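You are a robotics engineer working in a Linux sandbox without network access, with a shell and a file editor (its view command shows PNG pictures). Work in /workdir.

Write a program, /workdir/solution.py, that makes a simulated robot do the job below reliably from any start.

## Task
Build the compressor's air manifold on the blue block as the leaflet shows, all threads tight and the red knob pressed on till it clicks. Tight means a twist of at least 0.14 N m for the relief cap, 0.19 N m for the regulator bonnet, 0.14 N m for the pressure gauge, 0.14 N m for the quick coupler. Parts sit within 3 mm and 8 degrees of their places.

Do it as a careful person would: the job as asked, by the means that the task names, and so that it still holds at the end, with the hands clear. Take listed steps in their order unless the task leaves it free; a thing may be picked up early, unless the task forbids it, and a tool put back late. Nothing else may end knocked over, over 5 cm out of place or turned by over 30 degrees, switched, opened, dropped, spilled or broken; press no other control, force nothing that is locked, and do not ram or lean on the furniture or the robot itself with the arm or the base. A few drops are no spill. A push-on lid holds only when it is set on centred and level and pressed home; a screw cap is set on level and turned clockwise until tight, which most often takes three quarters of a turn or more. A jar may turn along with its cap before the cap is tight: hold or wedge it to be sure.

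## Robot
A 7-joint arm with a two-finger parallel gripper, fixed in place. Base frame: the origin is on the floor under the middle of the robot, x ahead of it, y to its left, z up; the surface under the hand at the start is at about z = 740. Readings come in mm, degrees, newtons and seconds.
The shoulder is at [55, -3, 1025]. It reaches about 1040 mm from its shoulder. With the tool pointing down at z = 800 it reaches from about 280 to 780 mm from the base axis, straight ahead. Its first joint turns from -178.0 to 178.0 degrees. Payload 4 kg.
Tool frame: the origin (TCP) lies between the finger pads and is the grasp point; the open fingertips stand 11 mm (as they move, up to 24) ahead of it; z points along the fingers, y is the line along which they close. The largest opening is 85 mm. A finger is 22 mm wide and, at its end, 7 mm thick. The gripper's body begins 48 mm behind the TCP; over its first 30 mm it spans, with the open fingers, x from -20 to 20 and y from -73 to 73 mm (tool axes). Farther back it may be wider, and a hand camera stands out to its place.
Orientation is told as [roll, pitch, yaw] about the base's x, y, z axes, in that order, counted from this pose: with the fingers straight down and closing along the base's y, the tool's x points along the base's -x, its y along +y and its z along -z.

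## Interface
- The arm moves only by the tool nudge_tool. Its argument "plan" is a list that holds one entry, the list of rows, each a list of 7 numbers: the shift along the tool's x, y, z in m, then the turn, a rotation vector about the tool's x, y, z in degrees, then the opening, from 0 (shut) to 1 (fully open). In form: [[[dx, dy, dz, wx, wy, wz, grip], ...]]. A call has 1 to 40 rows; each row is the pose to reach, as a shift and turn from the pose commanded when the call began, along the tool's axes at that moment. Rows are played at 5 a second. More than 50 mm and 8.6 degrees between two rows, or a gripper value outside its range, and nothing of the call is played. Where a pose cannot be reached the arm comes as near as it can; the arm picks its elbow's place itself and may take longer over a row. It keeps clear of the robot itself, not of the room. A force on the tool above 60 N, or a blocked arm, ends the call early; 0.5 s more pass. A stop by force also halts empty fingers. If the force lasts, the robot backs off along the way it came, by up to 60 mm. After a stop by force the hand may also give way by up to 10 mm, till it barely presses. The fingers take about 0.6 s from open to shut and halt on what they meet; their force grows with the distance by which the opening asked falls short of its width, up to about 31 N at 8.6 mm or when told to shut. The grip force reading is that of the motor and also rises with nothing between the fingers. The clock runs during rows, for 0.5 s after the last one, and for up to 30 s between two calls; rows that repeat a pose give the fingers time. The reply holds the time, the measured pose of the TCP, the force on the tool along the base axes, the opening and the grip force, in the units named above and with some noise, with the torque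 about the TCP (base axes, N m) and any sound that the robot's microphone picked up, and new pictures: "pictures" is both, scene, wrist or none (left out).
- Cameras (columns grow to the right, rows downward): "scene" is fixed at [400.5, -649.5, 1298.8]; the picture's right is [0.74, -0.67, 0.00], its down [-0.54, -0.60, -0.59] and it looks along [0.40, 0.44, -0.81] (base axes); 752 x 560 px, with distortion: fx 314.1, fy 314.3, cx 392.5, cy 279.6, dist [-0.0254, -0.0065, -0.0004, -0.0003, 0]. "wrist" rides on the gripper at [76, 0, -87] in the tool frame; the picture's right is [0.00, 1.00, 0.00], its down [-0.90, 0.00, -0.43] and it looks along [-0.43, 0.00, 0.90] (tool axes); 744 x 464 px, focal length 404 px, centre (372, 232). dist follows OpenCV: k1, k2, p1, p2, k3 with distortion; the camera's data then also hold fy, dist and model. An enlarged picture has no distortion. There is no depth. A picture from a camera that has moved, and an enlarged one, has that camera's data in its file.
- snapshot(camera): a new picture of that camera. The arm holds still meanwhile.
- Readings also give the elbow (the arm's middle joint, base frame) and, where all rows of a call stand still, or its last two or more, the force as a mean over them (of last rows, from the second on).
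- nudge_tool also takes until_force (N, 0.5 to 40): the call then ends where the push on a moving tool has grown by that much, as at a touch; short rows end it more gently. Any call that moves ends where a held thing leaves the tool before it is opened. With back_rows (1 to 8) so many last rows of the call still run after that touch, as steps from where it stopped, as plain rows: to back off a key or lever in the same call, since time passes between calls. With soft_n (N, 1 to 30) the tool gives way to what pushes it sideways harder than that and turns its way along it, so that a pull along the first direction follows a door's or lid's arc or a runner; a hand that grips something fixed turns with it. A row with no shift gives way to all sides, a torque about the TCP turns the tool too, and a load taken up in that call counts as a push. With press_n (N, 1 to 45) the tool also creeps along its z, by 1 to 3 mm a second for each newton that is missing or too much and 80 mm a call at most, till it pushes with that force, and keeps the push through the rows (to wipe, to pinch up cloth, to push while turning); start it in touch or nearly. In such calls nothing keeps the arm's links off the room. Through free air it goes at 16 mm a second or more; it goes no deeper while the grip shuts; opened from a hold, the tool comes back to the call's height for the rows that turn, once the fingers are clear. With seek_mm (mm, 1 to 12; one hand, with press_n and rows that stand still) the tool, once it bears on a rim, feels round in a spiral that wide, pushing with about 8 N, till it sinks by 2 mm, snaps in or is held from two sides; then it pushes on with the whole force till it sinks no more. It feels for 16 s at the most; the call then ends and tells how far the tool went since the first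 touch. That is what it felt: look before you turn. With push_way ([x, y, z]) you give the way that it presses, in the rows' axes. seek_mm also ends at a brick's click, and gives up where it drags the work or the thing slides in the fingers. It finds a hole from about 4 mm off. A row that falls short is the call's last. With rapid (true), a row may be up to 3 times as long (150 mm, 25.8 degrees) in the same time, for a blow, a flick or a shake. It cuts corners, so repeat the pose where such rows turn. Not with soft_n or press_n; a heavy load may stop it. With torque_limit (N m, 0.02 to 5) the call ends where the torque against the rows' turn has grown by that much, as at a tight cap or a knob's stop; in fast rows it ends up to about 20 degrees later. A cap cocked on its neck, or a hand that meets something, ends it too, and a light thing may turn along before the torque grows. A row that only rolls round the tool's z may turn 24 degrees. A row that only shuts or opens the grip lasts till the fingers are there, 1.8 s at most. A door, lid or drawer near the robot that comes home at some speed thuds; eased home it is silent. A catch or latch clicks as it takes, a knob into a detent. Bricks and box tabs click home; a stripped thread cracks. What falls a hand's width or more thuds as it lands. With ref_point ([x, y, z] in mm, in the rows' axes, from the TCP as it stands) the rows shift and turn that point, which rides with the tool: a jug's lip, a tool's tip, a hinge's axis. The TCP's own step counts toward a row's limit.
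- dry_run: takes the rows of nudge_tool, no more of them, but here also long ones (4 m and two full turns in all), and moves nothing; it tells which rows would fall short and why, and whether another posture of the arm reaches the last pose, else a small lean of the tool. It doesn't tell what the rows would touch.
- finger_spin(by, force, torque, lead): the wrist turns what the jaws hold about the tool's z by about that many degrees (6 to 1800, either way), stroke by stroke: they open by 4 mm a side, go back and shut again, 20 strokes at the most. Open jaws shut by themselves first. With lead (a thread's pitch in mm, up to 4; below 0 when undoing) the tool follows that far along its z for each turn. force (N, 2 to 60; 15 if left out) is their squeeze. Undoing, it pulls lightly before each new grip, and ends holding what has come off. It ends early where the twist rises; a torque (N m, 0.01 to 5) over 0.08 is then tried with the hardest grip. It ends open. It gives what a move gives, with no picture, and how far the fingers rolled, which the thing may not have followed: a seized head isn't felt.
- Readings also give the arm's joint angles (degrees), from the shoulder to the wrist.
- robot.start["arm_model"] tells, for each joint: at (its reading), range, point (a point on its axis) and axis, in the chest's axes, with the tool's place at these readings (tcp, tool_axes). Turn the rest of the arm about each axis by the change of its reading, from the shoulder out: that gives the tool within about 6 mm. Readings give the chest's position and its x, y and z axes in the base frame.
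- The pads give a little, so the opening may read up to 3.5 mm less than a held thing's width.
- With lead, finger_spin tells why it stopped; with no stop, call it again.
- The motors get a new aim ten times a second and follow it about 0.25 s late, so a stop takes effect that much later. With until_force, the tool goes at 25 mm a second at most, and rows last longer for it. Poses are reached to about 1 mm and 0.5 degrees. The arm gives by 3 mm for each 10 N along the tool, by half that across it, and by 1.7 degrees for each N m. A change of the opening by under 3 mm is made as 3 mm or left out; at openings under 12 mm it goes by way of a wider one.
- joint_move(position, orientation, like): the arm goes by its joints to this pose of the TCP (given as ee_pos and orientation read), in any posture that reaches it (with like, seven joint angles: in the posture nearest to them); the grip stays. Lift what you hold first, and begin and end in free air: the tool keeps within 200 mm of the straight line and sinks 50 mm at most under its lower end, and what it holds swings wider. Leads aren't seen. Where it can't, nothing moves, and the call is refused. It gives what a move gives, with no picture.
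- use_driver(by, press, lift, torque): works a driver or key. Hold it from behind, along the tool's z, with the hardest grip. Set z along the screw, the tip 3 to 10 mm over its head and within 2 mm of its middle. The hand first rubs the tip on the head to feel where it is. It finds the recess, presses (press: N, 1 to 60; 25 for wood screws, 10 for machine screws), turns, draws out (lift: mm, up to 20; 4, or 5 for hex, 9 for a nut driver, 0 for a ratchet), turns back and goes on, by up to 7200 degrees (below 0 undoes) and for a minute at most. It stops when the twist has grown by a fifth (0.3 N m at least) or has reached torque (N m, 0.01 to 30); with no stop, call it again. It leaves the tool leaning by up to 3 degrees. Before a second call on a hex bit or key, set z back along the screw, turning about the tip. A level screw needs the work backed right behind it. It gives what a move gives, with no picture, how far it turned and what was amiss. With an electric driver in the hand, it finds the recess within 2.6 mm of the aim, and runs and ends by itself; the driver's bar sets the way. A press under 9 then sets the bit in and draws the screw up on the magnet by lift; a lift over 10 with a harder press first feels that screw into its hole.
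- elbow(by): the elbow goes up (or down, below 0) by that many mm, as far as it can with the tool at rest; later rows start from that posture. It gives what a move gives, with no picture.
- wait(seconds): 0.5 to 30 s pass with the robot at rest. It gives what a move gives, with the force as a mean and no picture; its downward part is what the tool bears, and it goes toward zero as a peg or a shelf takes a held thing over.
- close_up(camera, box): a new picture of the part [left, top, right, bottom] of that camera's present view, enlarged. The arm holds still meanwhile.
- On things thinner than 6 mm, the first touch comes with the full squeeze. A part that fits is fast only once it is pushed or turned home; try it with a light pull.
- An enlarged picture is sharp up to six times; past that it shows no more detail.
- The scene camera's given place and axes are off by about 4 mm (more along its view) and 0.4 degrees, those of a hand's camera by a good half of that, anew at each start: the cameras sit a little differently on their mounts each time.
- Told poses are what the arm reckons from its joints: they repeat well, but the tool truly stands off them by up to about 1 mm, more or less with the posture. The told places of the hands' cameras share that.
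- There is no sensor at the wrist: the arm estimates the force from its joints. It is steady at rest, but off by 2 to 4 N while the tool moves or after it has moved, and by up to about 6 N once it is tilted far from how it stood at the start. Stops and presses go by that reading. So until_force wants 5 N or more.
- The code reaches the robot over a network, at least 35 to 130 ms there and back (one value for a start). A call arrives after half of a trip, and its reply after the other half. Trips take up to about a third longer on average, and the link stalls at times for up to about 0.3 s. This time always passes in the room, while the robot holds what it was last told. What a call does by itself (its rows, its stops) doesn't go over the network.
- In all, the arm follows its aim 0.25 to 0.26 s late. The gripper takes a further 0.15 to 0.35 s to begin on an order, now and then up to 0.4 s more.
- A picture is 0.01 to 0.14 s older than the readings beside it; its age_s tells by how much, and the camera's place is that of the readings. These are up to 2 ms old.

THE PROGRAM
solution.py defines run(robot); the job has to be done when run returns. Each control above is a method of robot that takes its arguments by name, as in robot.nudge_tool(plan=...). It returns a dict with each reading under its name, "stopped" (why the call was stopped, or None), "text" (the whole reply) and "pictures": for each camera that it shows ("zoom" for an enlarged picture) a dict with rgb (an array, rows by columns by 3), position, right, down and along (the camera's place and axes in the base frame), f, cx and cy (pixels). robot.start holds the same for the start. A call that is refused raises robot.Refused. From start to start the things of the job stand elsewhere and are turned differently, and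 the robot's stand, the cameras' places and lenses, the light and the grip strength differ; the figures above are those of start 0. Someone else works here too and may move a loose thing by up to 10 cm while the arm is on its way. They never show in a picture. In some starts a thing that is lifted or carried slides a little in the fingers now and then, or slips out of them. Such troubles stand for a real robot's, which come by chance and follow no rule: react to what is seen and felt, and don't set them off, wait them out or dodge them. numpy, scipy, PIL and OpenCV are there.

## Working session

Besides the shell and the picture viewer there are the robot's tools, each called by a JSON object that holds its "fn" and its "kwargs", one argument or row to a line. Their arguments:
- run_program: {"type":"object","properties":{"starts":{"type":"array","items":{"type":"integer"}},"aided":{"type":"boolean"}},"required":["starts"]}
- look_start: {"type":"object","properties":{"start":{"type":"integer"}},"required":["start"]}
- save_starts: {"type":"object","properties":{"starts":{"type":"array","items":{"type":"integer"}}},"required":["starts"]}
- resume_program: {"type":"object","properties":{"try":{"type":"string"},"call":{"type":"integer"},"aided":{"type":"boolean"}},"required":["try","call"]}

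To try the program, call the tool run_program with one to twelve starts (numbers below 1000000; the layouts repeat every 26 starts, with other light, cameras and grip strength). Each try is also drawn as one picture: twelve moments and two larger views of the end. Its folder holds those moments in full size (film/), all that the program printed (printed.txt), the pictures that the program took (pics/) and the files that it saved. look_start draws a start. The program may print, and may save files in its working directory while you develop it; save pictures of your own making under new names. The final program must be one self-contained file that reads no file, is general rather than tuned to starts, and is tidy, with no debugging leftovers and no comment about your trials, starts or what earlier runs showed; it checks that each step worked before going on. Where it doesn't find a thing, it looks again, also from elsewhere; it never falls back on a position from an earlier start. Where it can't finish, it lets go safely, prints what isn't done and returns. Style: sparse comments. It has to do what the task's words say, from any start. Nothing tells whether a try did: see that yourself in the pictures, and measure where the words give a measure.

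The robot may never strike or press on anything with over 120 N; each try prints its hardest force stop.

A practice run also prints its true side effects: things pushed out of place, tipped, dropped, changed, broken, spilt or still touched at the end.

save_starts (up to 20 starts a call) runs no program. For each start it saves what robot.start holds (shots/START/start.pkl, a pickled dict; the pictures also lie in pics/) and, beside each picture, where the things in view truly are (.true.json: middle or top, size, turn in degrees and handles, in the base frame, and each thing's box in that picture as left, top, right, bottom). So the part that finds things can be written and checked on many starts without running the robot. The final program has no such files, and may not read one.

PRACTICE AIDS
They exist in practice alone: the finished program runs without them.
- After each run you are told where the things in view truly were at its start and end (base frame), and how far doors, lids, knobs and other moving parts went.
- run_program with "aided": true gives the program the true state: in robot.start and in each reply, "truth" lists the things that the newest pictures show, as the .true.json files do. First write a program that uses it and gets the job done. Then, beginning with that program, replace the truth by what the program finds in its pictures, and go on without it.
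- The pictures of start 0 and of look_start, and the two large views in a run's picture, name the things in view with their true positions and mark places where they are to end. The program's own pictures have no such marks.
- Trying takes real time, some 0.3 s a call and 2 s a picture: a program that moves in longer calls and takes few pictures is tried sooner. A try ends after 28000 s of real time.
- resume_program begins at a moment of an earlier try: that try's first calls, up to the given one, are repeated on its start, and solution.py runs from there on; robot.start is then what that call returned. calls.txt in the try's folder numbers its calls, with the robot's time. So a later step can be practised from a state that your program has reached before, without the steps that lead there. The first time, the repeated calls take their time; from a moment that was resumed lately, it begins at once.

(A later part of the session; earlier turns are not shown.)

{"fn": "run_program", "kwargs": {
  "starts": [125,126,127,128,129,130,131,132,133,134,135,136]
}}

```text
start 125: the program ran to its end; ended at 1505 s after 897 calls; force stops 0; side effects: none; picture: runs/033_start125/film.png
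truly, at the start (base frame, mm): relief poppet middle [549.0, 125.0, 753.0], turned -118.0 degrees; small spring middle [730.0, 19.0, 776.0], turned -164.0 degrees; valve pin middle [746.0, 175.0, 755.0], turned -41.0 degrees; regulator piston middle [564.0, 62.0, 756.0], turned 66.0 degrees; large spring middle [733.0, -58.0, 780.0], turned 176.0 degrees; relief cap middle [633.0, 270.0, 753.0], turned 52.0 degrees; regulator bonnet middle [397.0, -472.0, 763.0], turned -153.0 degrees; regulator knob middle [555.0, -178.0, 752.0], turned 119.0 degrees; pressure gauge middle [661.0, -250.0, 760.0], turned 101.0 degrees; quick coupler middle [722.0, -179.0, 752.0], turned -69.0 degrees; quick coupler middle [755.0, -491.0, 752.0], turned -148.0 degrees
truly, at the end (base frame, mm): relief cap middle [605.0, -58.0, 804.0], turned -86.0 degrees; regulator bonnet middle [605.0, -124.0, 816.0], turned -109.0 degrees; regulator knob middle [605.0, -124.0, 855.0], turned 119.0 degrees; pressure gauge middle [605.0, -200.0, 787.0], turned 71.0 degrees; quick coupler middle [605.0, -260.0, 791.0], turned 100.0 degrees; quick coupler middle [605.0, -310.0, 791.0], turned -25.0 degrees

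start 126: the program ran to its end; ended at 2512 s after 1466 calls; force stops 0; side effects: none; picture: runs/033_start126/film.png
truly, at the start (base frame, mm): relief poppet middle [679.0, 134.0, 753.0], turned -167.0 degrees; small spring middle [739.0, 49.0, 776.0], turned -180.0 degrees; valve pin middle [571.0, 39.0, 755.0], turned 26.0 degrees; regulator piston middle [562.0, 113.0, 756.0], turned 102.0 degrees; large spring middle [726.0, -41.0, 780.0], turned -171.0 degrees; relief cap middle [840.0, 112.0, 753.0], turned -54.0 degrees; regulator bonnet middle [528.0, -479.0, 763.0], turned -131.0 degrees; regulator knob middle [737.0, -205.0, 752.0], turned -177.0 degrees; pressure gauge middle [671.0, -244.0, 760.0], turned 65.0 degrees; quick coupler middle [548.0, -327.0, 752.0], turned -146.0 degrees; quick coupler middle [559.0, -554.0, 752.0], turned 153.0 degrees
truly, at the end (base frame, mm): relief poppet middle [604.0, -59.0, 796.0], turned -170.0 degrees; small spring middle [598.0, -64.0, 813.0], turned 148.0 degrees; valve pin middle [571.0, 39.0, 755.0], turned 26.0 degrees; regulator piston middle [562.0, 113.0, 756.0], turned 102.0 degrees; large spring middle [726.0, -41.0, 780.0], turned -171.0 degrees; relief cap middle [455.0, -151.0, 765.0], turned -111.0 degrees; regulator bonnet middle [528.0, -479.0, 763.0], turned -131.0 degrees; regulator knob middle [737.0, -205.0, 752.0], turned -177.0 degrees; pressure gauge middle [671.0, -244.0, 760.0], turned 65.0 degrees; quick coupler middle [548.0, -327.0, 752.0], turned -146.0 degrees; quick coupler middle [559.0, -554.0, 752.0], turned 153.0 degrees
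Trouble: the small spring is not where it was.
Not done: relief poppet, small spring, relief cap, valve pin, regulator piston, large spring, regulator bonnet, regulator knob, pressure gauge, quick coupler, quick coupler

start 127: the program ran to its end; ended at 1636 s after 1018 calls; force stops 0; side effects: none; picture: runs/033_start127/film.png
truly, at the start (base frame, mm): relief poppet middle [629.0, 178.0, 753.0], turned -101.0 degrees; small spring middle [766.0, 275.0, 776.0], turned -162.0 degrees; valve pin middle [591.0, 69.0, 755.0], turned -168.0 degrees; regulator piston middle [577.0, 7.0, 756.0], turned -44.0 degrees; large spring middle [769.0, 180.0, 780.0], turned 171.0 degrees; relief cap middle [700.0, 150.0, 753.0], turned -93.0 degrees; regulator bonnet middle [690.0, -174.0, 763.0], turned 25.0 degrees; regulator knob middle [527.0, -110.0, 752.0], turned 82.0 degrees; pressure gauge middle [710.0, 3.0, 760.0], turned 57.0 degrees; quick coupler middle [695.0, -333.0, 752.0], turned 154.0 degrees; quick coupler middle [648.0, -267.0, 752.0], turned -106.0 degrees; long slat middle [575.0, -495.0, 751.0], turned -90.0 degrees; long slat middle [631.0, -495.0, 751.0], turned -90.0 degrees
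truly, at the end (base frame, mm): relief cap middle [655.0, 142.0, 804.0], turned -23.0 degrees; regulator bonnet middle [655.0, 76.0, 816.0], turned -90.0 degrees; regulator knob middle [655.0, 76.0, 855.0], turned 82.0 degrees; pressure gauge middle [655.0, 0.0, 787.0], turned 27.0 degrees; quick coupler middle [655.0, -110.0, 791.0], turned -21.0 degrees; quick coupler middle [655.0, -60.0, 791.0], turned 67.0 degrees

start 128: the program ran to its end; ended at 1482 s after 925 calls; force stops 0; side effects: none; picture: runs/033_start128/film.png
truly, at the start (base frame, mm): relief poppet middle [647.0, -63.0, 753.0], turned -159.0 degrees; small spring middle [725.0, 45.0, 776.0], turned -174.0 degrees; valve pin middle [650.0, -160.0, 755.0], turned 95.0 degrees; regulator piston middle [513.0, -133.0, 756.0], turned -17.0 degrees; large spring middle [725.0, -35.0, 780.0], turned 170.0 degrees; relief cap middle [774.0, -96.0, 753.0], turned 47.0 degrees; regulator bonnet middle [545.0, -246.0, 763.0], turned 56.0 degrees; regulator knob middle [578.0, -503.0, 752.0], turned -21.0 degrees; pressure gauge middle [538.0, -375.0, 760.0], turned -146.0 degrees; quick coupler middle [714.0, -527.0, 752.0], turned 64.0 degrees; quick coupler middle [641.0, -574.0, 752.0], turned -170.0 degrees
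truly, at the end (base frame, mm): relief cap middle [605.0, -58.0, 804.0], turned -99.0 degrees; regulator bonnet middle [605.0, -124.0, 816.0], turned -14.0 degrees; regulator knob middle [605.0, -124.0, 855.0], turned -80.0 degrees; pressure gauge middle [605.0, -200.0, 787.0], turned -96.0 degrees; quick coupler middle [605.0, -260.0, 791.0], turned -69.0 degrees; quick coupler middle [605.0, -310.0, 791.0], turned -38.0 degrees

start 129: the program ran to its end; ended at 1594 s after 958 calls; force stops 0; side effects: none; picture: runs/033_start129/film.png
truly, at the start (base frame, mm): relief poppet middle [532.0, 114.0, 753.0], turned -77.0 degrees; small spring middle [717.0, 72.0, 776.0], turned 177.0 degrees; valve pin middle [611.0, 92.0, 755.0], turned -27.0 degrees; regulator piston middle [729.0, -164.0, 756.0], turned -168.0 degrees; large spring middle [725.0, -6.0, 780.0], turned -179.0 degrees; relief cap middle [470.0, 165.0, 753.0], turned 104.0 degrees; regulator bonnet middle [631.0, -415.0, 763.0], turned 123.0 degrees; regulator knob middle [834.0, -422.0, 752.0], turned -12.0 degrees; pressure gauge middle [661.0, -200.0, 760.0], turned -30.0 degrees; quick coupler middle [682.0, -101.0, 752.0], turned -176.0 degrees; quick coupler middle [622.0, -525.0, 752.0], turned 29.0 degrees
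truly, at the end (base frame, mm): relief cap middle [605.0, -8.0, 804.0], turned -7.0 degrees; regulator bonnet middle [605.0, -74.0, 816.0], turned -35.0 degrees; regulator knob middle [605.0, -74.0, 855.0], turned 73.0 degrees; pressure gauge middle [605.0, -150.0, 787.0], turned -66.0 degrees; quick coupler middle [605.0, -210.0, 791.0], turned -26.0 degrees; quick coupler middle [605.0, -260.0, 791.0], turned -64.0 degrees

start 130: the program ran to its end; ended at 1702 s after 1059 calls; force stops 0; side effects: none; picture: runs/033_start130/film.png
truly, at the start (base frame, mm): relief poppet middle [521.0, -45.0, 746.0], turned -92.0 degrees; small spring middle [719.0, 103.0, 776.0], turned -160.0 degrees; valve pin middle [861.0, 155.0, 755.0], turned -132.0 degrees; regulator piston middle [789.0, 154.0, 756.0], turned -33.0 degrees; large spring middle [725.0, 1.0, 780.0], turned 176.0 degrees; relief cap middle [590.0, 87.0, 753.0], turned -44.0 degrees; regulator bonnet middle [734.0, -136.0, 763.0], turned -162.0 degrees; regulator knob middle [654.0, -145.0, 752.0], turned 52.0 degrees; pressure gauge middle [596.0, -336.0, 760.0], turned 133.0 degrees; quick coupler middle [688.0, -451.0, 752.0], turned -28.0 degrees; quick coupler middle [538.0, -471.0, 752.0], turned 113.0 degrees
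truly, at the end (base frame, mm): regulator bonnet middle [605.0, -74.0, 816.0], turned 126.0 degrees; regulator knob middle [605.0, -74.0, 855.0], turned 52.0 degrees; pressure gauge middle [605.0, -150.0, 787.0], turned 83.0 degrees; quick coupler middle [605.0, -260.0, 791.0], turned 86.0 degrees; quick coupler middle [605.0, -210.0, 791.0], turned -165.0 degrees

start 131: the program ran to its end; ended at 1476 s after 894 calls; force stops 0; side effects: none; picture: runs/033_start131/film.png
truly, at the start (base frame, mm): relief poppet middle [335.0, -593.0, 753.0], turned 25.0 degrees; small spring middle [532.0, -473.0, 776.0], turned 136.0 degrees; valve pin middle [391.0, -547.0, 755.0], turned 103.0 degrees; regulator piston middle [259.0, -486.0, 756.0], turned -6.0 degrees; large spring middle [512.0, -523.0, 780.0], turned 136.0 degrees; relief cap middle [624.0, -336.0, 753.0], turned -179.0 degrees; regulator bonnet middle [31.0, -673.0, 763.0], turned 144.0 degrees; regulator knob middle [127.0, -758.0, 752.0], turned 13.0 degrees; pressure gauge middle [195.0, -584.0, 760.0], turned 30.0 degrees; quick coupler middle [243.0, -695.0, 753.0], turned -104.0 degrees; quick coupler middle [452.0, -609.0, 752.0], turned 1.0 degrees
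truly, at the end (base frame, mm): relief cap middle [422.0, -433.0, 804.0], turned -160.0 degrees; regulator bonnet middle [375.0, -480.0, 816.0], turned -152.0 degrees; regulator knob middle [375.0, -480.0, 855.0], turned -32.0 degrees; pressure gauge middle [322.0, -534.0, 787.0], turned 6.0 degrees; quick coupler middle [279.0, -576.0, 791.0], turned 43.0 degrees; quick coupler middle [244.0, -612.0, 791.0], turned 133.0 degrees

start 132: the program ran to its end; ended at 1490 s after 938 calls; force stops 0; side effects: none; picture: runs/033_start132/film.png
truly, at the start (base frame, mm): relief poppet middle [738.0, 330.0, 753.0], turned 46.0 degrees; small spring middle [736.0, 205.0, 776.0], turned -176.0 degrees; valve pin middle [654.0, -90.0, 755.0], turned -160.0 degrees; regulator piston middle [458.0, 111.0, 756.0], turned -15.0 degrees; large spring middle [729.0, 94.0, 780.0], turned 178.0 degrees; relief cap middle [623.0, 280.0, 753.0], turned 115.0 degrees; regulator bonnet middle [539.0, -367.0, 763.0], turned -142.0 degrees; regulator knob middle [649.0, -417.0, 752.0], turned -148.0 degrees; pressure gauge middle [652.0, 178.0, 760.0], turned 14.0 degrees; quick coupler middle [542.0, -219.0, 752.0], turned -29.0 degrees; quick coupler middle [683.0, -16.0, 752.0], turned -151.0 degrees
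truly, at the end (base frame, mm): relief cap middle [605.0, 92.0, 804.0], turned 4.0 degrees; regulator bonnet middle [605.0, 26.0, 816.0], turned -7.0 degrees; regulator knob middle [605.0, 26.0, 855.0], turned 164.0 degrees; pressure gauge middle [605.0, -50.0, 787.0], turned 29.0 degrees; quick coupler middle [605.0, -110.0, 791.0], turned -74.0 degrees; quick coupler middle [605.0, -160.0, 791.0], turned -33.0 degrees

start 133: the program ran to its end; ended at 1584 s after 972 calls; force stops 0; side effects: none; picture: runs/033_start133/film.png
truly, at the start (base frame, mm): relief poppet middle [677.0, -259.0, 753.0], turned -143.0 degrees; small spring middle [727.0, 6.0, 776.0], turned -157.0 degrees; valve pin middle [639.0, -24.0, 755.0], turned -178.0 degrees; regulator piston middle [566.0, 104.0, 756.0], turned 72.0 degrees; large spring middle [725.0, -130.0, 780.0], turned 180.0 degrees; relief cap middle [780.0, 103.0, 753.0], turned 79.0 degrees; regulator bonnet middle [744.0, -277.0, 763.0], turned -79.0 degrees; regulator knob middle [726.0, -561.0, 752.0], turned 121.0 degrees; pressure gauge middle [617.0, -448.0, 760.0], turned 87.0 degrees; quick coupler middle [688.0, -407.0, 752.0], turned -91.0 degrees; quick coupler middle [541.0, -526.0, 752.0], turned 165.0 degrees; manifold leaflet middle [902.0, -198.0, 873.0], turned -91.0 degrees
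truly, at the end (base frame, mm): relief cap middle [605.0, -108.0, 804.0], turned -102.0 degrees; regulator bonnet middle [605.0, -174.0, 816.0], turned -89.0 degrees; regulator knob middle [605.0, -174.0, 855.0], turned 74.0 degrees; pressure gauge middle [605.0, -250.0, 787.0], turned 111.0 degrees; quick coupler middle [605.0, -310.0, 791.0], turned -94.0 degrees; quick coupler middle [605.0, -360.0, 791.0], turned -115.0 degrees

start 134: the program ran to its end; ended at 1649 s after 1010 calls; force stops 0; side effects: none; picture: runs/033_start134/film.png
truly, at the start (base frame, mm): relief poppet middle [794.0, 69.0, 746.0], turned 147.0 degrees; small spring middle [735.0, 118.0, 776.0], turned -170.0 degrees; valve pin middle [669.0, 207.0, 755.0], turned -64.0 degrees; regulator piston middle [489.0, 193.0, 756.0], turned 92.0 degrees; large spring middle [725.0, 23.0, 780.0], turned -160.0 degrees; relief cap middle [664.0, 10.0, 753.0], turned -14.0 degrees; regulator bonnet middle [539.0, -436.0, 763.0], turned 59.0 degrees; regulator knob middle [823.0, -460.0, 752.0], turned -83.0 degrees; pressure gauge middle [784.0, -213.0, 761.0], turned -69.0 degrees; quick coupler middle [764.0, -145.0, 753.0], turned 18.0 degrees; quick coupler middle [600.0, -474.0, 752.0], turned 131.0 degrees
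truly, at the end (base frame, mm): relief cap middle [605.0, -8.0, 804.0], turned -77.0 degrees; regulator bonnet middle [605.0, -74.0, 816.0], turned -29.0 degrees; regulator knob middle [605.0, -74.0, 855.0], turned -150.0 degrees; pressure gauge middle [605.0, -150.0, 787.0], turned -121.0 degrees; quick coupler middle [605.0, -210.0, 791.0], turned -144.0 degrees; quick coupler middle [605.0, -260.0, 791.0], turned -102.0 degrees

start 135: the program ran to its end; ended at 1598 s after 957 calls; force stops 0; side effects: none; picture: runs/033_start135/film.png
truly, at the start (base frame, mm): relief poppet middle [672.0, 432.0, 753.0], turned 82.0 degrees; small spring middle [712.0, 277.0, 776.0], turned 176.0 degrees; valve pin middle [546.0, 111.0, 755.0], turned 108.0 degrees; regulator piston middle [555.0, 237.0, 756.0], turned 27.0 degrees; large spring middle [731.0, 194.0, 780.0], turned -177.0 degrees; relief cap middle [572.0, 393.0, 753.0], turned -88.0 degrees; regulator bonnet middle [666.0, -82.0, 763.0], turned 73.0 degrees; regulator knob middle [450.0, 72.0, 752.0], turned -79.0 degrees; pressure gauge middle [740.0, 38.0, 760.0], turned -104.0 degrees; quick coupler middle [541.0, -274.0, 752.0], turned 106.0 degrees; quick coupler middle [787.0, -224.0, 752.0], turned 81.0 degrees
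truly, at the end (base frame, mm): relief cap middle [605.0, 192.0, 804.0], turned -81.0 degrees; regulator bonnet middle [605.0, 126.0, 816.0], turned -80.0 degrees; regulator knob middle [605.0, 126.0, 855.0], turned -80.0 degrees; pressure gauge middle [605.0, 50.0, 787.0], turned -168.0 degrees; quick coupler middle [605.0, -10.0, 791.0], turned -49.0 degrees; quick coupler middle [605.0, -60.0, 791.0], turned -63.0 degrees

start 136: the program ran to its end; ended at 1555 s after 972 calls; force stops 0; side effects: none; picture: runs/033_start136/film.png
truly, at the start (base frame, mm): relief poppet middle [764.0, 220.0, 753.0], turned 75.0 degrees; small spring middle [728.0, 135.0, 776.0], turned 168.0 degrees; valve pin middle [695.0, 182.0, 755.0], turned 17.0 degrees; regulator piston middle [678.0, -60.0, 756.0], turned -140.0 degrees; large spring middle [725.0, 20.0, 780.0], turned 179.0 degrees; relief cap middle [576.0, 168.0, 753.0], turned -156.0 degrees; regulator bonnet middle [666.0, -289.0, 763.0], turned 88.0 degrees; regulator knob middle [600.0, -404.0, 752.0], turned 102.0 degrees; pressure gauge middle [659.0, 75.0, 760.0], turned -84.0 degrees; quick coupler middle [771.0, -59.0, 752.0], turned -6.0 degrees; quick coupler middle [771.0, -425.0, 752.0], turned 55.0 degrees
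truly, at the end (base frame, mm): relief cap middle [605.0, 42.0, 804.0], turned -72.0 degrees; regulator bonnet middle [605.0, -24.0, 816.0], turned -95.0 degrees; regulator knob middle [605.0, -24.0, 855.0], turned 103.0 degrees; pressure gauge middle [605.0, -100.0, 787.0], turned -114.0 degrees; quick coupler middle [605.0, -160.0, 791.0], turned -103.0 degrees; quick coupler middle [605.0, -210.0, 791.0], turned -142.0 degrees
```

View /workdir/runs/033_start126/film.png

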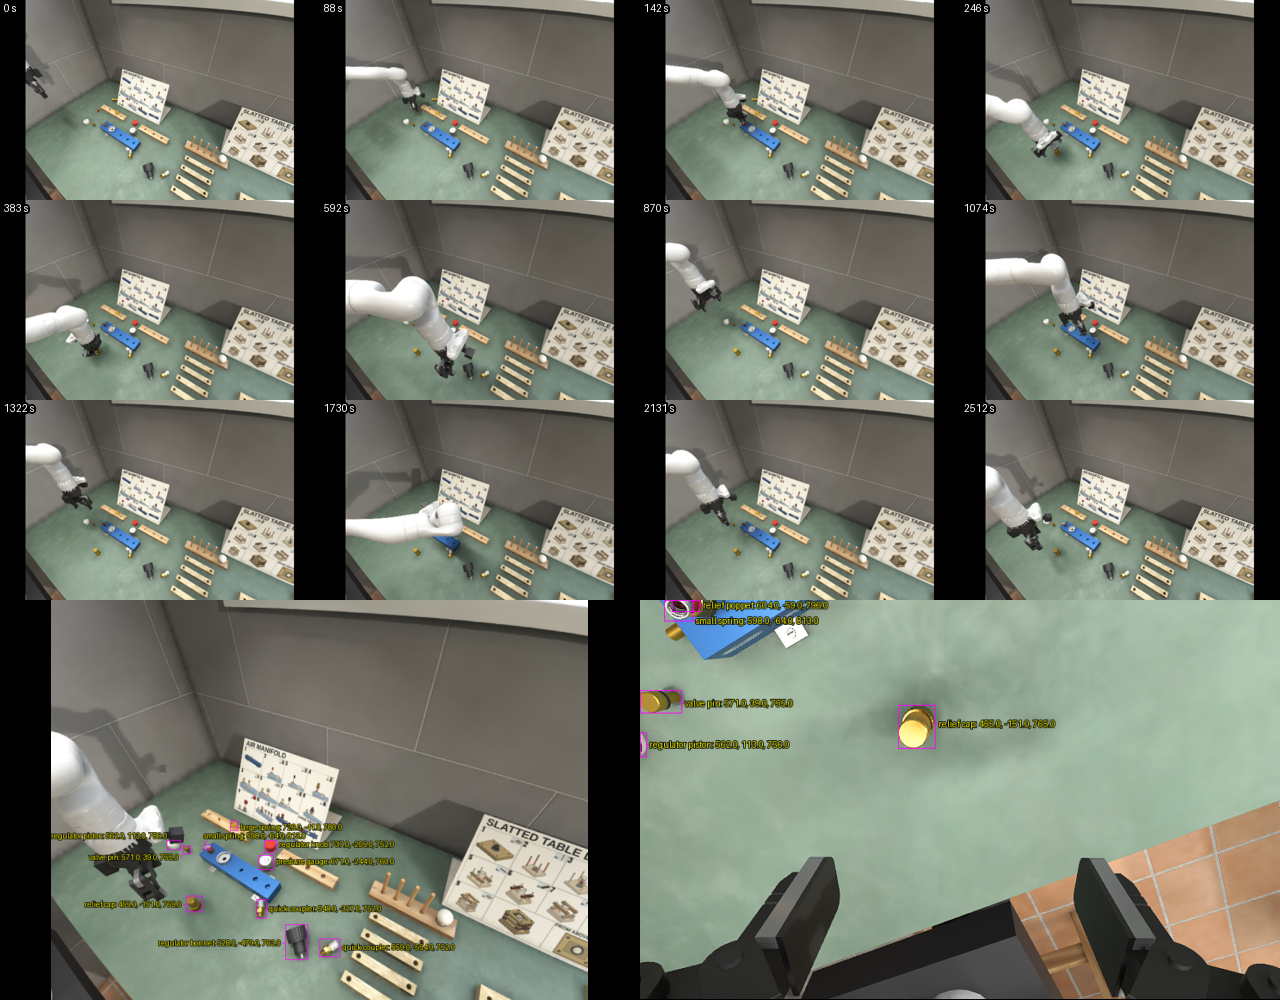

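View /workdir/runs/033_start130/film.png

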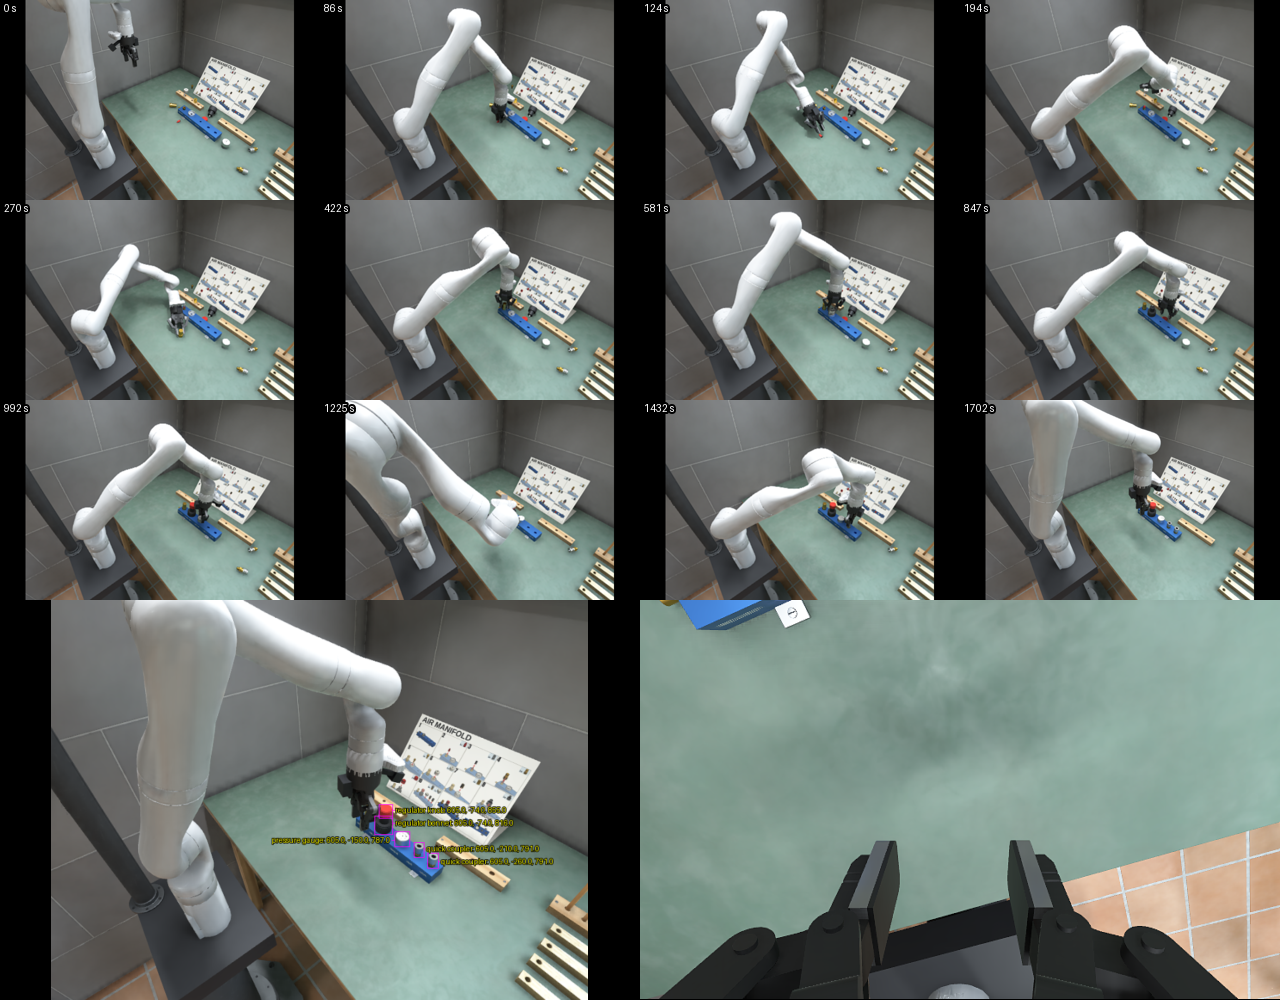

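```bash
cd /workdir; ls runs/033_start126 runs/033_start126/pics | head -30; ls runs/033_start126/pics | wc -l; head -5 runs/033_start126/calls.txt; wc -l src/*.py
```

```text
runs/033_start126:
calls.txt
film
film.png
pics
printed.txt
solution.py

runs/033_start126/pics:
000_scene.json
000_scene.png
000_wrist.json
000_wrist.png
001_wrist.json
001_wrist.png
007_wrist.json
007_wrist.png
009_wrist.json
009_wrist.png
012_wrist.json
012_wrist.png
014_wrist.json
014_wrist.png
016_wrist.json
016_wrist.png
019_wrist.json
019_wrist.png
021_wrist.json
021_wrist.png
023_wrist.json
1122
1 0.1 s snapshot
2 0.9 s nudge_tool
3 2.2 s elbow
4 6.9 s nudge_tool
5 8.7 s nudge_tool
   98 src/00_head.py
   55 src/05_hand.py
  256 src/10_view.py
  151 src/15_parts.py
  338 src/20_world.py
  148 src/30_arm.py
  217 src/40_plan.py
  200 src/50_looking.py
  216 src/60_handling.py
  311 src/90_job.py
 1990 total
```

```bash
cd /workdir && cat src/90_job.py
```

```text
# ---------------------------------------------------------------- the job

class Step:
    """A part and its port. Heights are of the part's foot over the block: mouth where it may first touch,
    seat where the hand lowers it to, home where it ends. tight is the twist that a thread needs."""

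    def __init__(self, kind, port, mouth, seat, home, turns=0, tight=0.0):
        self.kind, self.port, self.mouth, self.seat, self.home = kind, port, mouth, seat, home
        self.turns, self.tight = turns, tight
        self.part, self.block, self.turned, self.done = None, None, 0.0, False

    def standing(self, block, height):
        return Part.standing(self.kind, block.port(self.port) + Z * height)

    def seated(self, part, in_hand=False):
        """Whether the part is low enough; one that drops home by its weight has to be there once it is let go."""
        height = self.home if self.kind is PIN and not in_hand else self.seat
        return part is not None and part.foot[2] - self.block.centre[2] < height + (2.7 if self.turns else 3.5)

    def height(self):
        """Where the foot is after the turns so far."""
        return np.interp(self.turned, (0, 360 * self.turns), (self.seat, self.home))


def leaflet_steps():
    return [Step(POPPET, 'relief', 14, 6, 6),
            Step(SMALL_SPRING, 'relief', 32, 23.9, 23.9),
            Step(CAP, 'relief', 48, 9.2, 3.2, turns=4, tight=0.14),
            Step(PIN, 'regulator', 5, -4, -12),
            Step(PISTON, 'regulator', 19, 6.1, 6.1),
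            Step(LARGE_SPRING, 'regulator', 38, 28.9, 28.9),
            Step(BONNET, 'regulator', 61, 9.3, 3.3, turns=3, tight=0.19),
            Step(KNOB, 'regulator', 78.3, 68.5, 66.2),
            Step(GAUGE, 'gauge', 0, -5.1, -9.1, turns=4, tight=0.14),
            Step(COUPLER, 'inner', 0, -4.1, -8.1, turns=4, tight=0.14),
            Step(COUPLER, 'outer', 0, -4.1, -8.1, turns=4, tight=0.14)]


class Fitter(Handler):
    def __init__(self, robot):
        super().__init__(robot)
        self.steps = leaflet_steps()

    def stack(self, step):
        """The steps whose parts stand on this step's port, from the bottom up."""
        return [other for other in self.steps if other.port == step.port and other.part is not None]

    def window(self, step):
        """The widest range of the tool's yaw, up to 240 degrees, in which the hand has room on the port."""
        arm, bench = self.arm, self.bench
        at = grip_point(step.standing(bench.block, step.home if step.turns else step.seat))
        yaws = yaw_of(at - arm.shoulder) + 180 + span(-150, 150, 10)
        ats, frames = np.tile(at, (len(yaws), 1)), np.array([tool_frame(yaw) for yaw in yaws])
        skip = [other.part for other in self.stack(step)] + bench.fittings
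        room = np.minimum(*(clearance(bench, ats, frames, step.kind.width + extra, skip) for extra in (0, 8)))
        for least in (1.0, -1.5):
            runs, count = ndimage.label(room > least)
            free = yaws[runs == np.bincount(runs)[1:].argmax() + 1] if count else []
            if len(free) > (3 if step.turns else 0):
                return max(free[0], free.mean() - 120), min(free[-1], free.mean() + 120)
        raise Trouble(f'there is no room to fit the {step.kind.name}')

    def working_frame(self, step):
        low, high = self.window(step)
        middle = (low + high) / 2
        near = np.clip(middle + wrap(split_lean(self.arm.frame)[1] - middle), max(low, middle - 70), min(high, middle + 70))
        return tool_frame(high if step.turns else near)

    def sight_block(self, step):
        """The block as seen from where the hand is now, which takes out the arm's errors in this posture."""
        arm, bench = self.arm, self.bench
        view = arm.look(bench.block.port(step.port), 70)
        hiders = bench.fitted + bench.loose + ([self.carried()] if self.held is not None else [])
        block, _, agree = fit_block(bench.block, [view], arm.mount, (2, 1.5, 1, 0.7, 0.5), (1, 1, 0.01, 0.01),
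                                    hidden=lambda eye, points: np.any([part.hides(eye, points, -0.7) for part in hiders], 0))
        self.note('sight', view=view, block=block, agree=agree)
        step.block = block if agree > 0.3 else bench.block

    def clear_round(self, step):
        """Moves away the parts that lie at the port, or that the hand could no longer take once the step's part is on it."""
        bench, kind = self.bench, step.kind
        stouter = Kind('post', list(zip(kind.tops + 5, kind.radii + 4, kind.colours)))
        post = Part.standing(stouter, bench.block.port(step.port) + Z * step.home)

        def at_port(part):
            return part.middle[2] > bench.block.centre[2] and post.distance(part.core).min() < part.kind.radius + 25

        for _ in range(8):
            bench.fitted.append(post)
            near = [part for part in bench.loose if norm((part.middle - post.middle)[:2]) < 130]
            own = self.next_of(kind)
            hemmed = next((part for part in near if part is not own and (at_port(part) or not self.plan_staging(part))), None)
            bench.fitted.pop()
            if hemmed is None:
                return
            self.note('hemmed', name=hemmed.kind.name)
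            hemmed = self.inspect(hemmed)
            if hemmed is not None:
                self.stage(hemmed)

    def fetch(self, step):
        """Takes the step's part from above, once it stands upright with room round it."""
        for count in range(6):
            part = self.find(step.kind)
            grasp = next(grasps(part, top_grasps(part), self.bench, self.arm), None) if part.tilt < 10 else None
            if grasp:
                return self.pick(part, grasp)
            self.stage(part, choosy=count == 0)
        raise Trouble(f'the {step.kind.name} will not stand upright')

    def lower(self, at):
        """Goes down to this place, or as far as a firm push takes the held part."""
        arm = self.arm
        for _ in range(6):
            if not arm.move(arm.aim * [1, 1, 0] + Z * at[2], step=1.5, rest=1, until_force=6):
                return
            self.check_hold()
            touch = arm.at[2]
            arm.move(arm.aim - Z * 7, step=1.5, rest=2)
            sunk = touch - arm.at[2]
            arm.move(arm.aim * [1, 1, 0] + Z * (arm.at[2] - 0.5), rest=1)
            if sunk < 2 or arm.at[2] < at[2] + 0.5:
                return

    def insert(self, step):
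        """Lowers the held part onto its seat, trying round the port if it lands on the rim."""
        arm, frame = self.arm, self.working_frame(step)
        at, frame = self.pose_for(step.standing(self.bench.block, step.mouth + 18), frame)
        self.go(at, frame)
        arm.settle(at, frame)
        self.sight_block(step)
        height, skip = step.mouth, [other.part for other in self.stack(step)]
        for shift in [np.zeros(3)] + [heading(yaw) * radius for radius in (1.1, 2.1) for yaw in (0, 180, 90, 270)]:
            self.look_at_held()
            at, frame = self.pose_for(step.standing(step.block, step.seat), frame)
            if angle_between(frame[:, 2], -Z) > 12:
                break
            above = at + shift + Z * (height - step.seat + 4)
            arm.move(above, frame, step=3, until_force=8)
            arm.settle(above, frame)
            self.lower(at - Z * np.clip(clearance(self.bench, at, frame, step.kind.width + 8, skip), 0, 7))
            self.check_hold()
            self.note('insert', step=step, at=at, shift=shift)
            if step.seated(self.carried(), in_hand=True):
                step.part, self.held = step.standing(self.bench.block, step.home), None
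                return self.bench.fitted.append(step.part)
            height = self.carried().foot[2] - step.block.centre[2]
            arm.move(arm.aim + Z * 5, step=2.5, rest=1)
        raise Trouble(f'the {step.kind.name} will not go in')

    def take_hold(self, step):
        """Grips a part that already stands on its thread."""
        arm, frame = self.arm, self.working_frame(step)
        rise = Z * (step.kind.length - step.kind.tips + 15)
        self.go(grip_point(step.standing(self.bench.block, step.seat)) + rise, frame)
        self.sight_block(step)
        at = grip_point(step.standing(step.block, step.height()))
        arm.grip(step.kind.width + 8)
        arm.settle(at + rise, frame)
        if arm.move(at, step=4, rest=1, until_force=8):
            raise Trouble(f'the fingers met something at the {step.kind.name}')
        arm.grip(0)

    def regrip(self, step, yaw, back):
        """Opens, goes back to the yaw at the height that the thread has come to, and grips again."""
        arm, opening = self.arm, step.kind.width + 8
        at = grip_point(step.standing(step.block, step.height()))
        arm.play([(arm.aim * [1, 1, 0] + Z * arm.at[2], arm.aim_frame)] * 3, [arm.opening, opening, opening])
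        poses = [(at, arm.aim_frame)] + [(at, frame) for _, frame in arm.roll(-back - 3)] + [(at, tool_frame(yaw))] * 3
        if arm.play(poses, [opening] * (len(poses) - 1) + [0]) or abs(arm.gap - step.kind.width + 0.5) > 3:
            raise Trouble(f'the grip on the {step.kind.name} is wrong')

    def tighten(self, step, angle):
        """Turns on by small angles till the fingers slip; whether the twist, less that of open fingers, is what the thread needs."""
        arm, twists = self.arm, []
        for count in range(30):
            if count == 20:
                arm.grip(step.kind.width + 8)
            arm.play(arm.roll(angle))
            twists.append(arm.twist)
        step.turned += 20 * angle
        self.note('twist', twists=np.array(twists) - np.mean(twists[20:]))
        return np.percentile(twists[:20], 70) - np.mean(twists[20:]) > step.tight

    def screw(self, step):
        """Turns the gripped part clockwise, stroke by stroke, until it is tight."""
        arm, (low, high) = self.arm, self.window(step)
        middle, full, stops = (low + high) / 2, 360 * step.turns, 0

        def yaw():
            return middle + wrap(split_lean(arm.aim_frame)[1] - middle)

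        if angle_between(arm.frame[:, 2], -Z) > 2 or norm((arm.at - step.block.port(step.port))[:2]) > 2:
            self.regrip(step, high, high - yaw())
        for _ in range(int((full + 360) / (high - low)) + 10):
            start, pressed = yaw(), arm.aim - Z * 2
            stopped = arm.play([(pressed, arm.aim_frame)] + [(pressed, frame) for _, frame in arm.roll(start - low)], torque_limit=0.3)
            step.turned += start - yaw()
            stops = stops + 1 if stopped and start - yaw() < 60 else int(bool(stopped))
            self.note('stroke', step=step, stopped=stopped)
            self.regrip(step, high, high - yaw())
            if stops >= (1 if step.turned > full - 30 else 6) or step.turned > full + 60:
                if self.tighten(step, min(4.0, (high - low) / 30)):
                    return
                self.regrip(step, high, high - yaw())
        raise Trouble(f'the {step.kind.name} does not get tight')

    def press(self, step):
        """Presses the knob with the shut fingertips till it clicks."""
        arm, frame = self.arm, self.working_frame(step)
        top = step.standing(step.block, step.seat).at(step.kind.length) + Z * tip_ahead(0)
        self.go(top + Z * 20, frame)
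        arm.grip(0)
        for force in (30, 40):
            arm.move(top + Z * 8, step=8)
            arm.move(top - Z * 22, step=1.5, until_force=force) or arm.move(top - Z * 32, step=1.5, until_force=8)
            self.note('press', step=step, top=top)
            arm.move(top + Z * 25, step=6)
            if arm.clicked:
                return arm.grip(step.kind.width + 8)
        raise Trouble('the knob does not click')

    def seen_on_port(self, step):
        """The part as it stands on its port, seen from here; None if it is not there."""
        part = step.standing(step.block, step.home)
        view = self.arm.look(part.middle, part.reach + 15)
        colours = [view.colours(self.bench.shade)]
        rim = step.block.centre[2] + min(step.mouth, PORTS[step.port][1]) + 0.5
        fits = [fit_part(part.moved(Z * rise), [view], (2, 1.5, 1, 0.7, 0.5), (0.5, 0.5, 3, 2, 2, 0.1),
                         hidden=lambda eye, points: points[:, 2] < rim) for rise in (0, 3, 6, 9)]
        scores = np.array([agree + judge(seen, NO_SHIFT, [view], colours)[0][0] for seen, agree in fits])
        self.note('on_port', step=step, view=view, fits=fits, scores=scores)
        return fits[np.argmax(scores - [0, 0.1, 0.25, 0.25])][0] if scores.max() > 0.75 else None

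    def audit(self, step):
        """Looks at the step's port and takes up again those steps whose parts do not sit on it."""
        bench = self.bench
        for top in reversed(self.stack(step)):
            if top.done and top.turns:
                return
            eye, seen = None, None
            for _ in range(2):
                at, frame = self.viewpoint(top.part, eye, (200, 270))
                self.look_from((at, frame))
                eye, seen = at + frame @ CAMERA_AT, self.seen_on_port(top) or seen
                if top.seated(seen):
                    return
            bench.fitted.remove(top.part)
            self.last_seen[top.kind] = top.part.middle
            top.part, top.turned, top.done = None, 0.0, False
            if seen is not None:
                return bench.loose.append(seen)

    def fit(self, step):
        if step.part is None:
            if step.kind in self.missing():
                self.search(step.kind)
            self.clear_round(step)
            self.fetch(step)
            self.arm.clicked = False
            self.insert(step)
        elif step.turns:
            self.take_hold(step)
        if step.turns:
            self.screw(step)
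        self.release(step.kind.width + 8, max(HOVER, step.kind.length - step.kind.tips + 8))
        if step.kind is KNOB:
            self.press(step)
        elif not step.turns and not step.seated(self.seen_on_port(step)):
            raise Trouble(f'the {step.kind.name} does not sit on its port')
        step.done = True

    def pending(self):
        return [step for step in self.steps if not step.done]

    def build(self):
        troubles, shaken = dict.fromkeys(self.steps, 0), None
        while self.pending():
            try:
                if shaken is not None:
                    self.free_hand()
                    self.audit(shaken)
                step, shaken = self.pending()[0], None
                self.note('step', step=step)
                self.fit(step)
            except (Trouble, self.robot.Refused) as trouble:
                self.note('trouble', trouble=trouble)
                troubles[step] += 1
                shaken = step
                if troubles[step] > 7:
                    raise

    def withdraw(self):
        arm, block = self.arm, self.bench.block
        home = block.place([0, 170, 200])
        self.go(home, tool_frame(yaw_of(home - arm.shoulder) + 180))


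def run(robot):
    fitter = Fitter(robot)
    for stage in (fitter.survey, fitter.build, fitter.free_hand, fitter.withdraw):
        try:
            stage()
        except (Trouble, robot.Refused) as trouble:
            print(f'Trouble: {trouble}.')
            if fitter.bench is None:
                break
    if fitter.pending():
        print('Not done:', ', '.join(step.kind.name for step in fitter.pending()))
```

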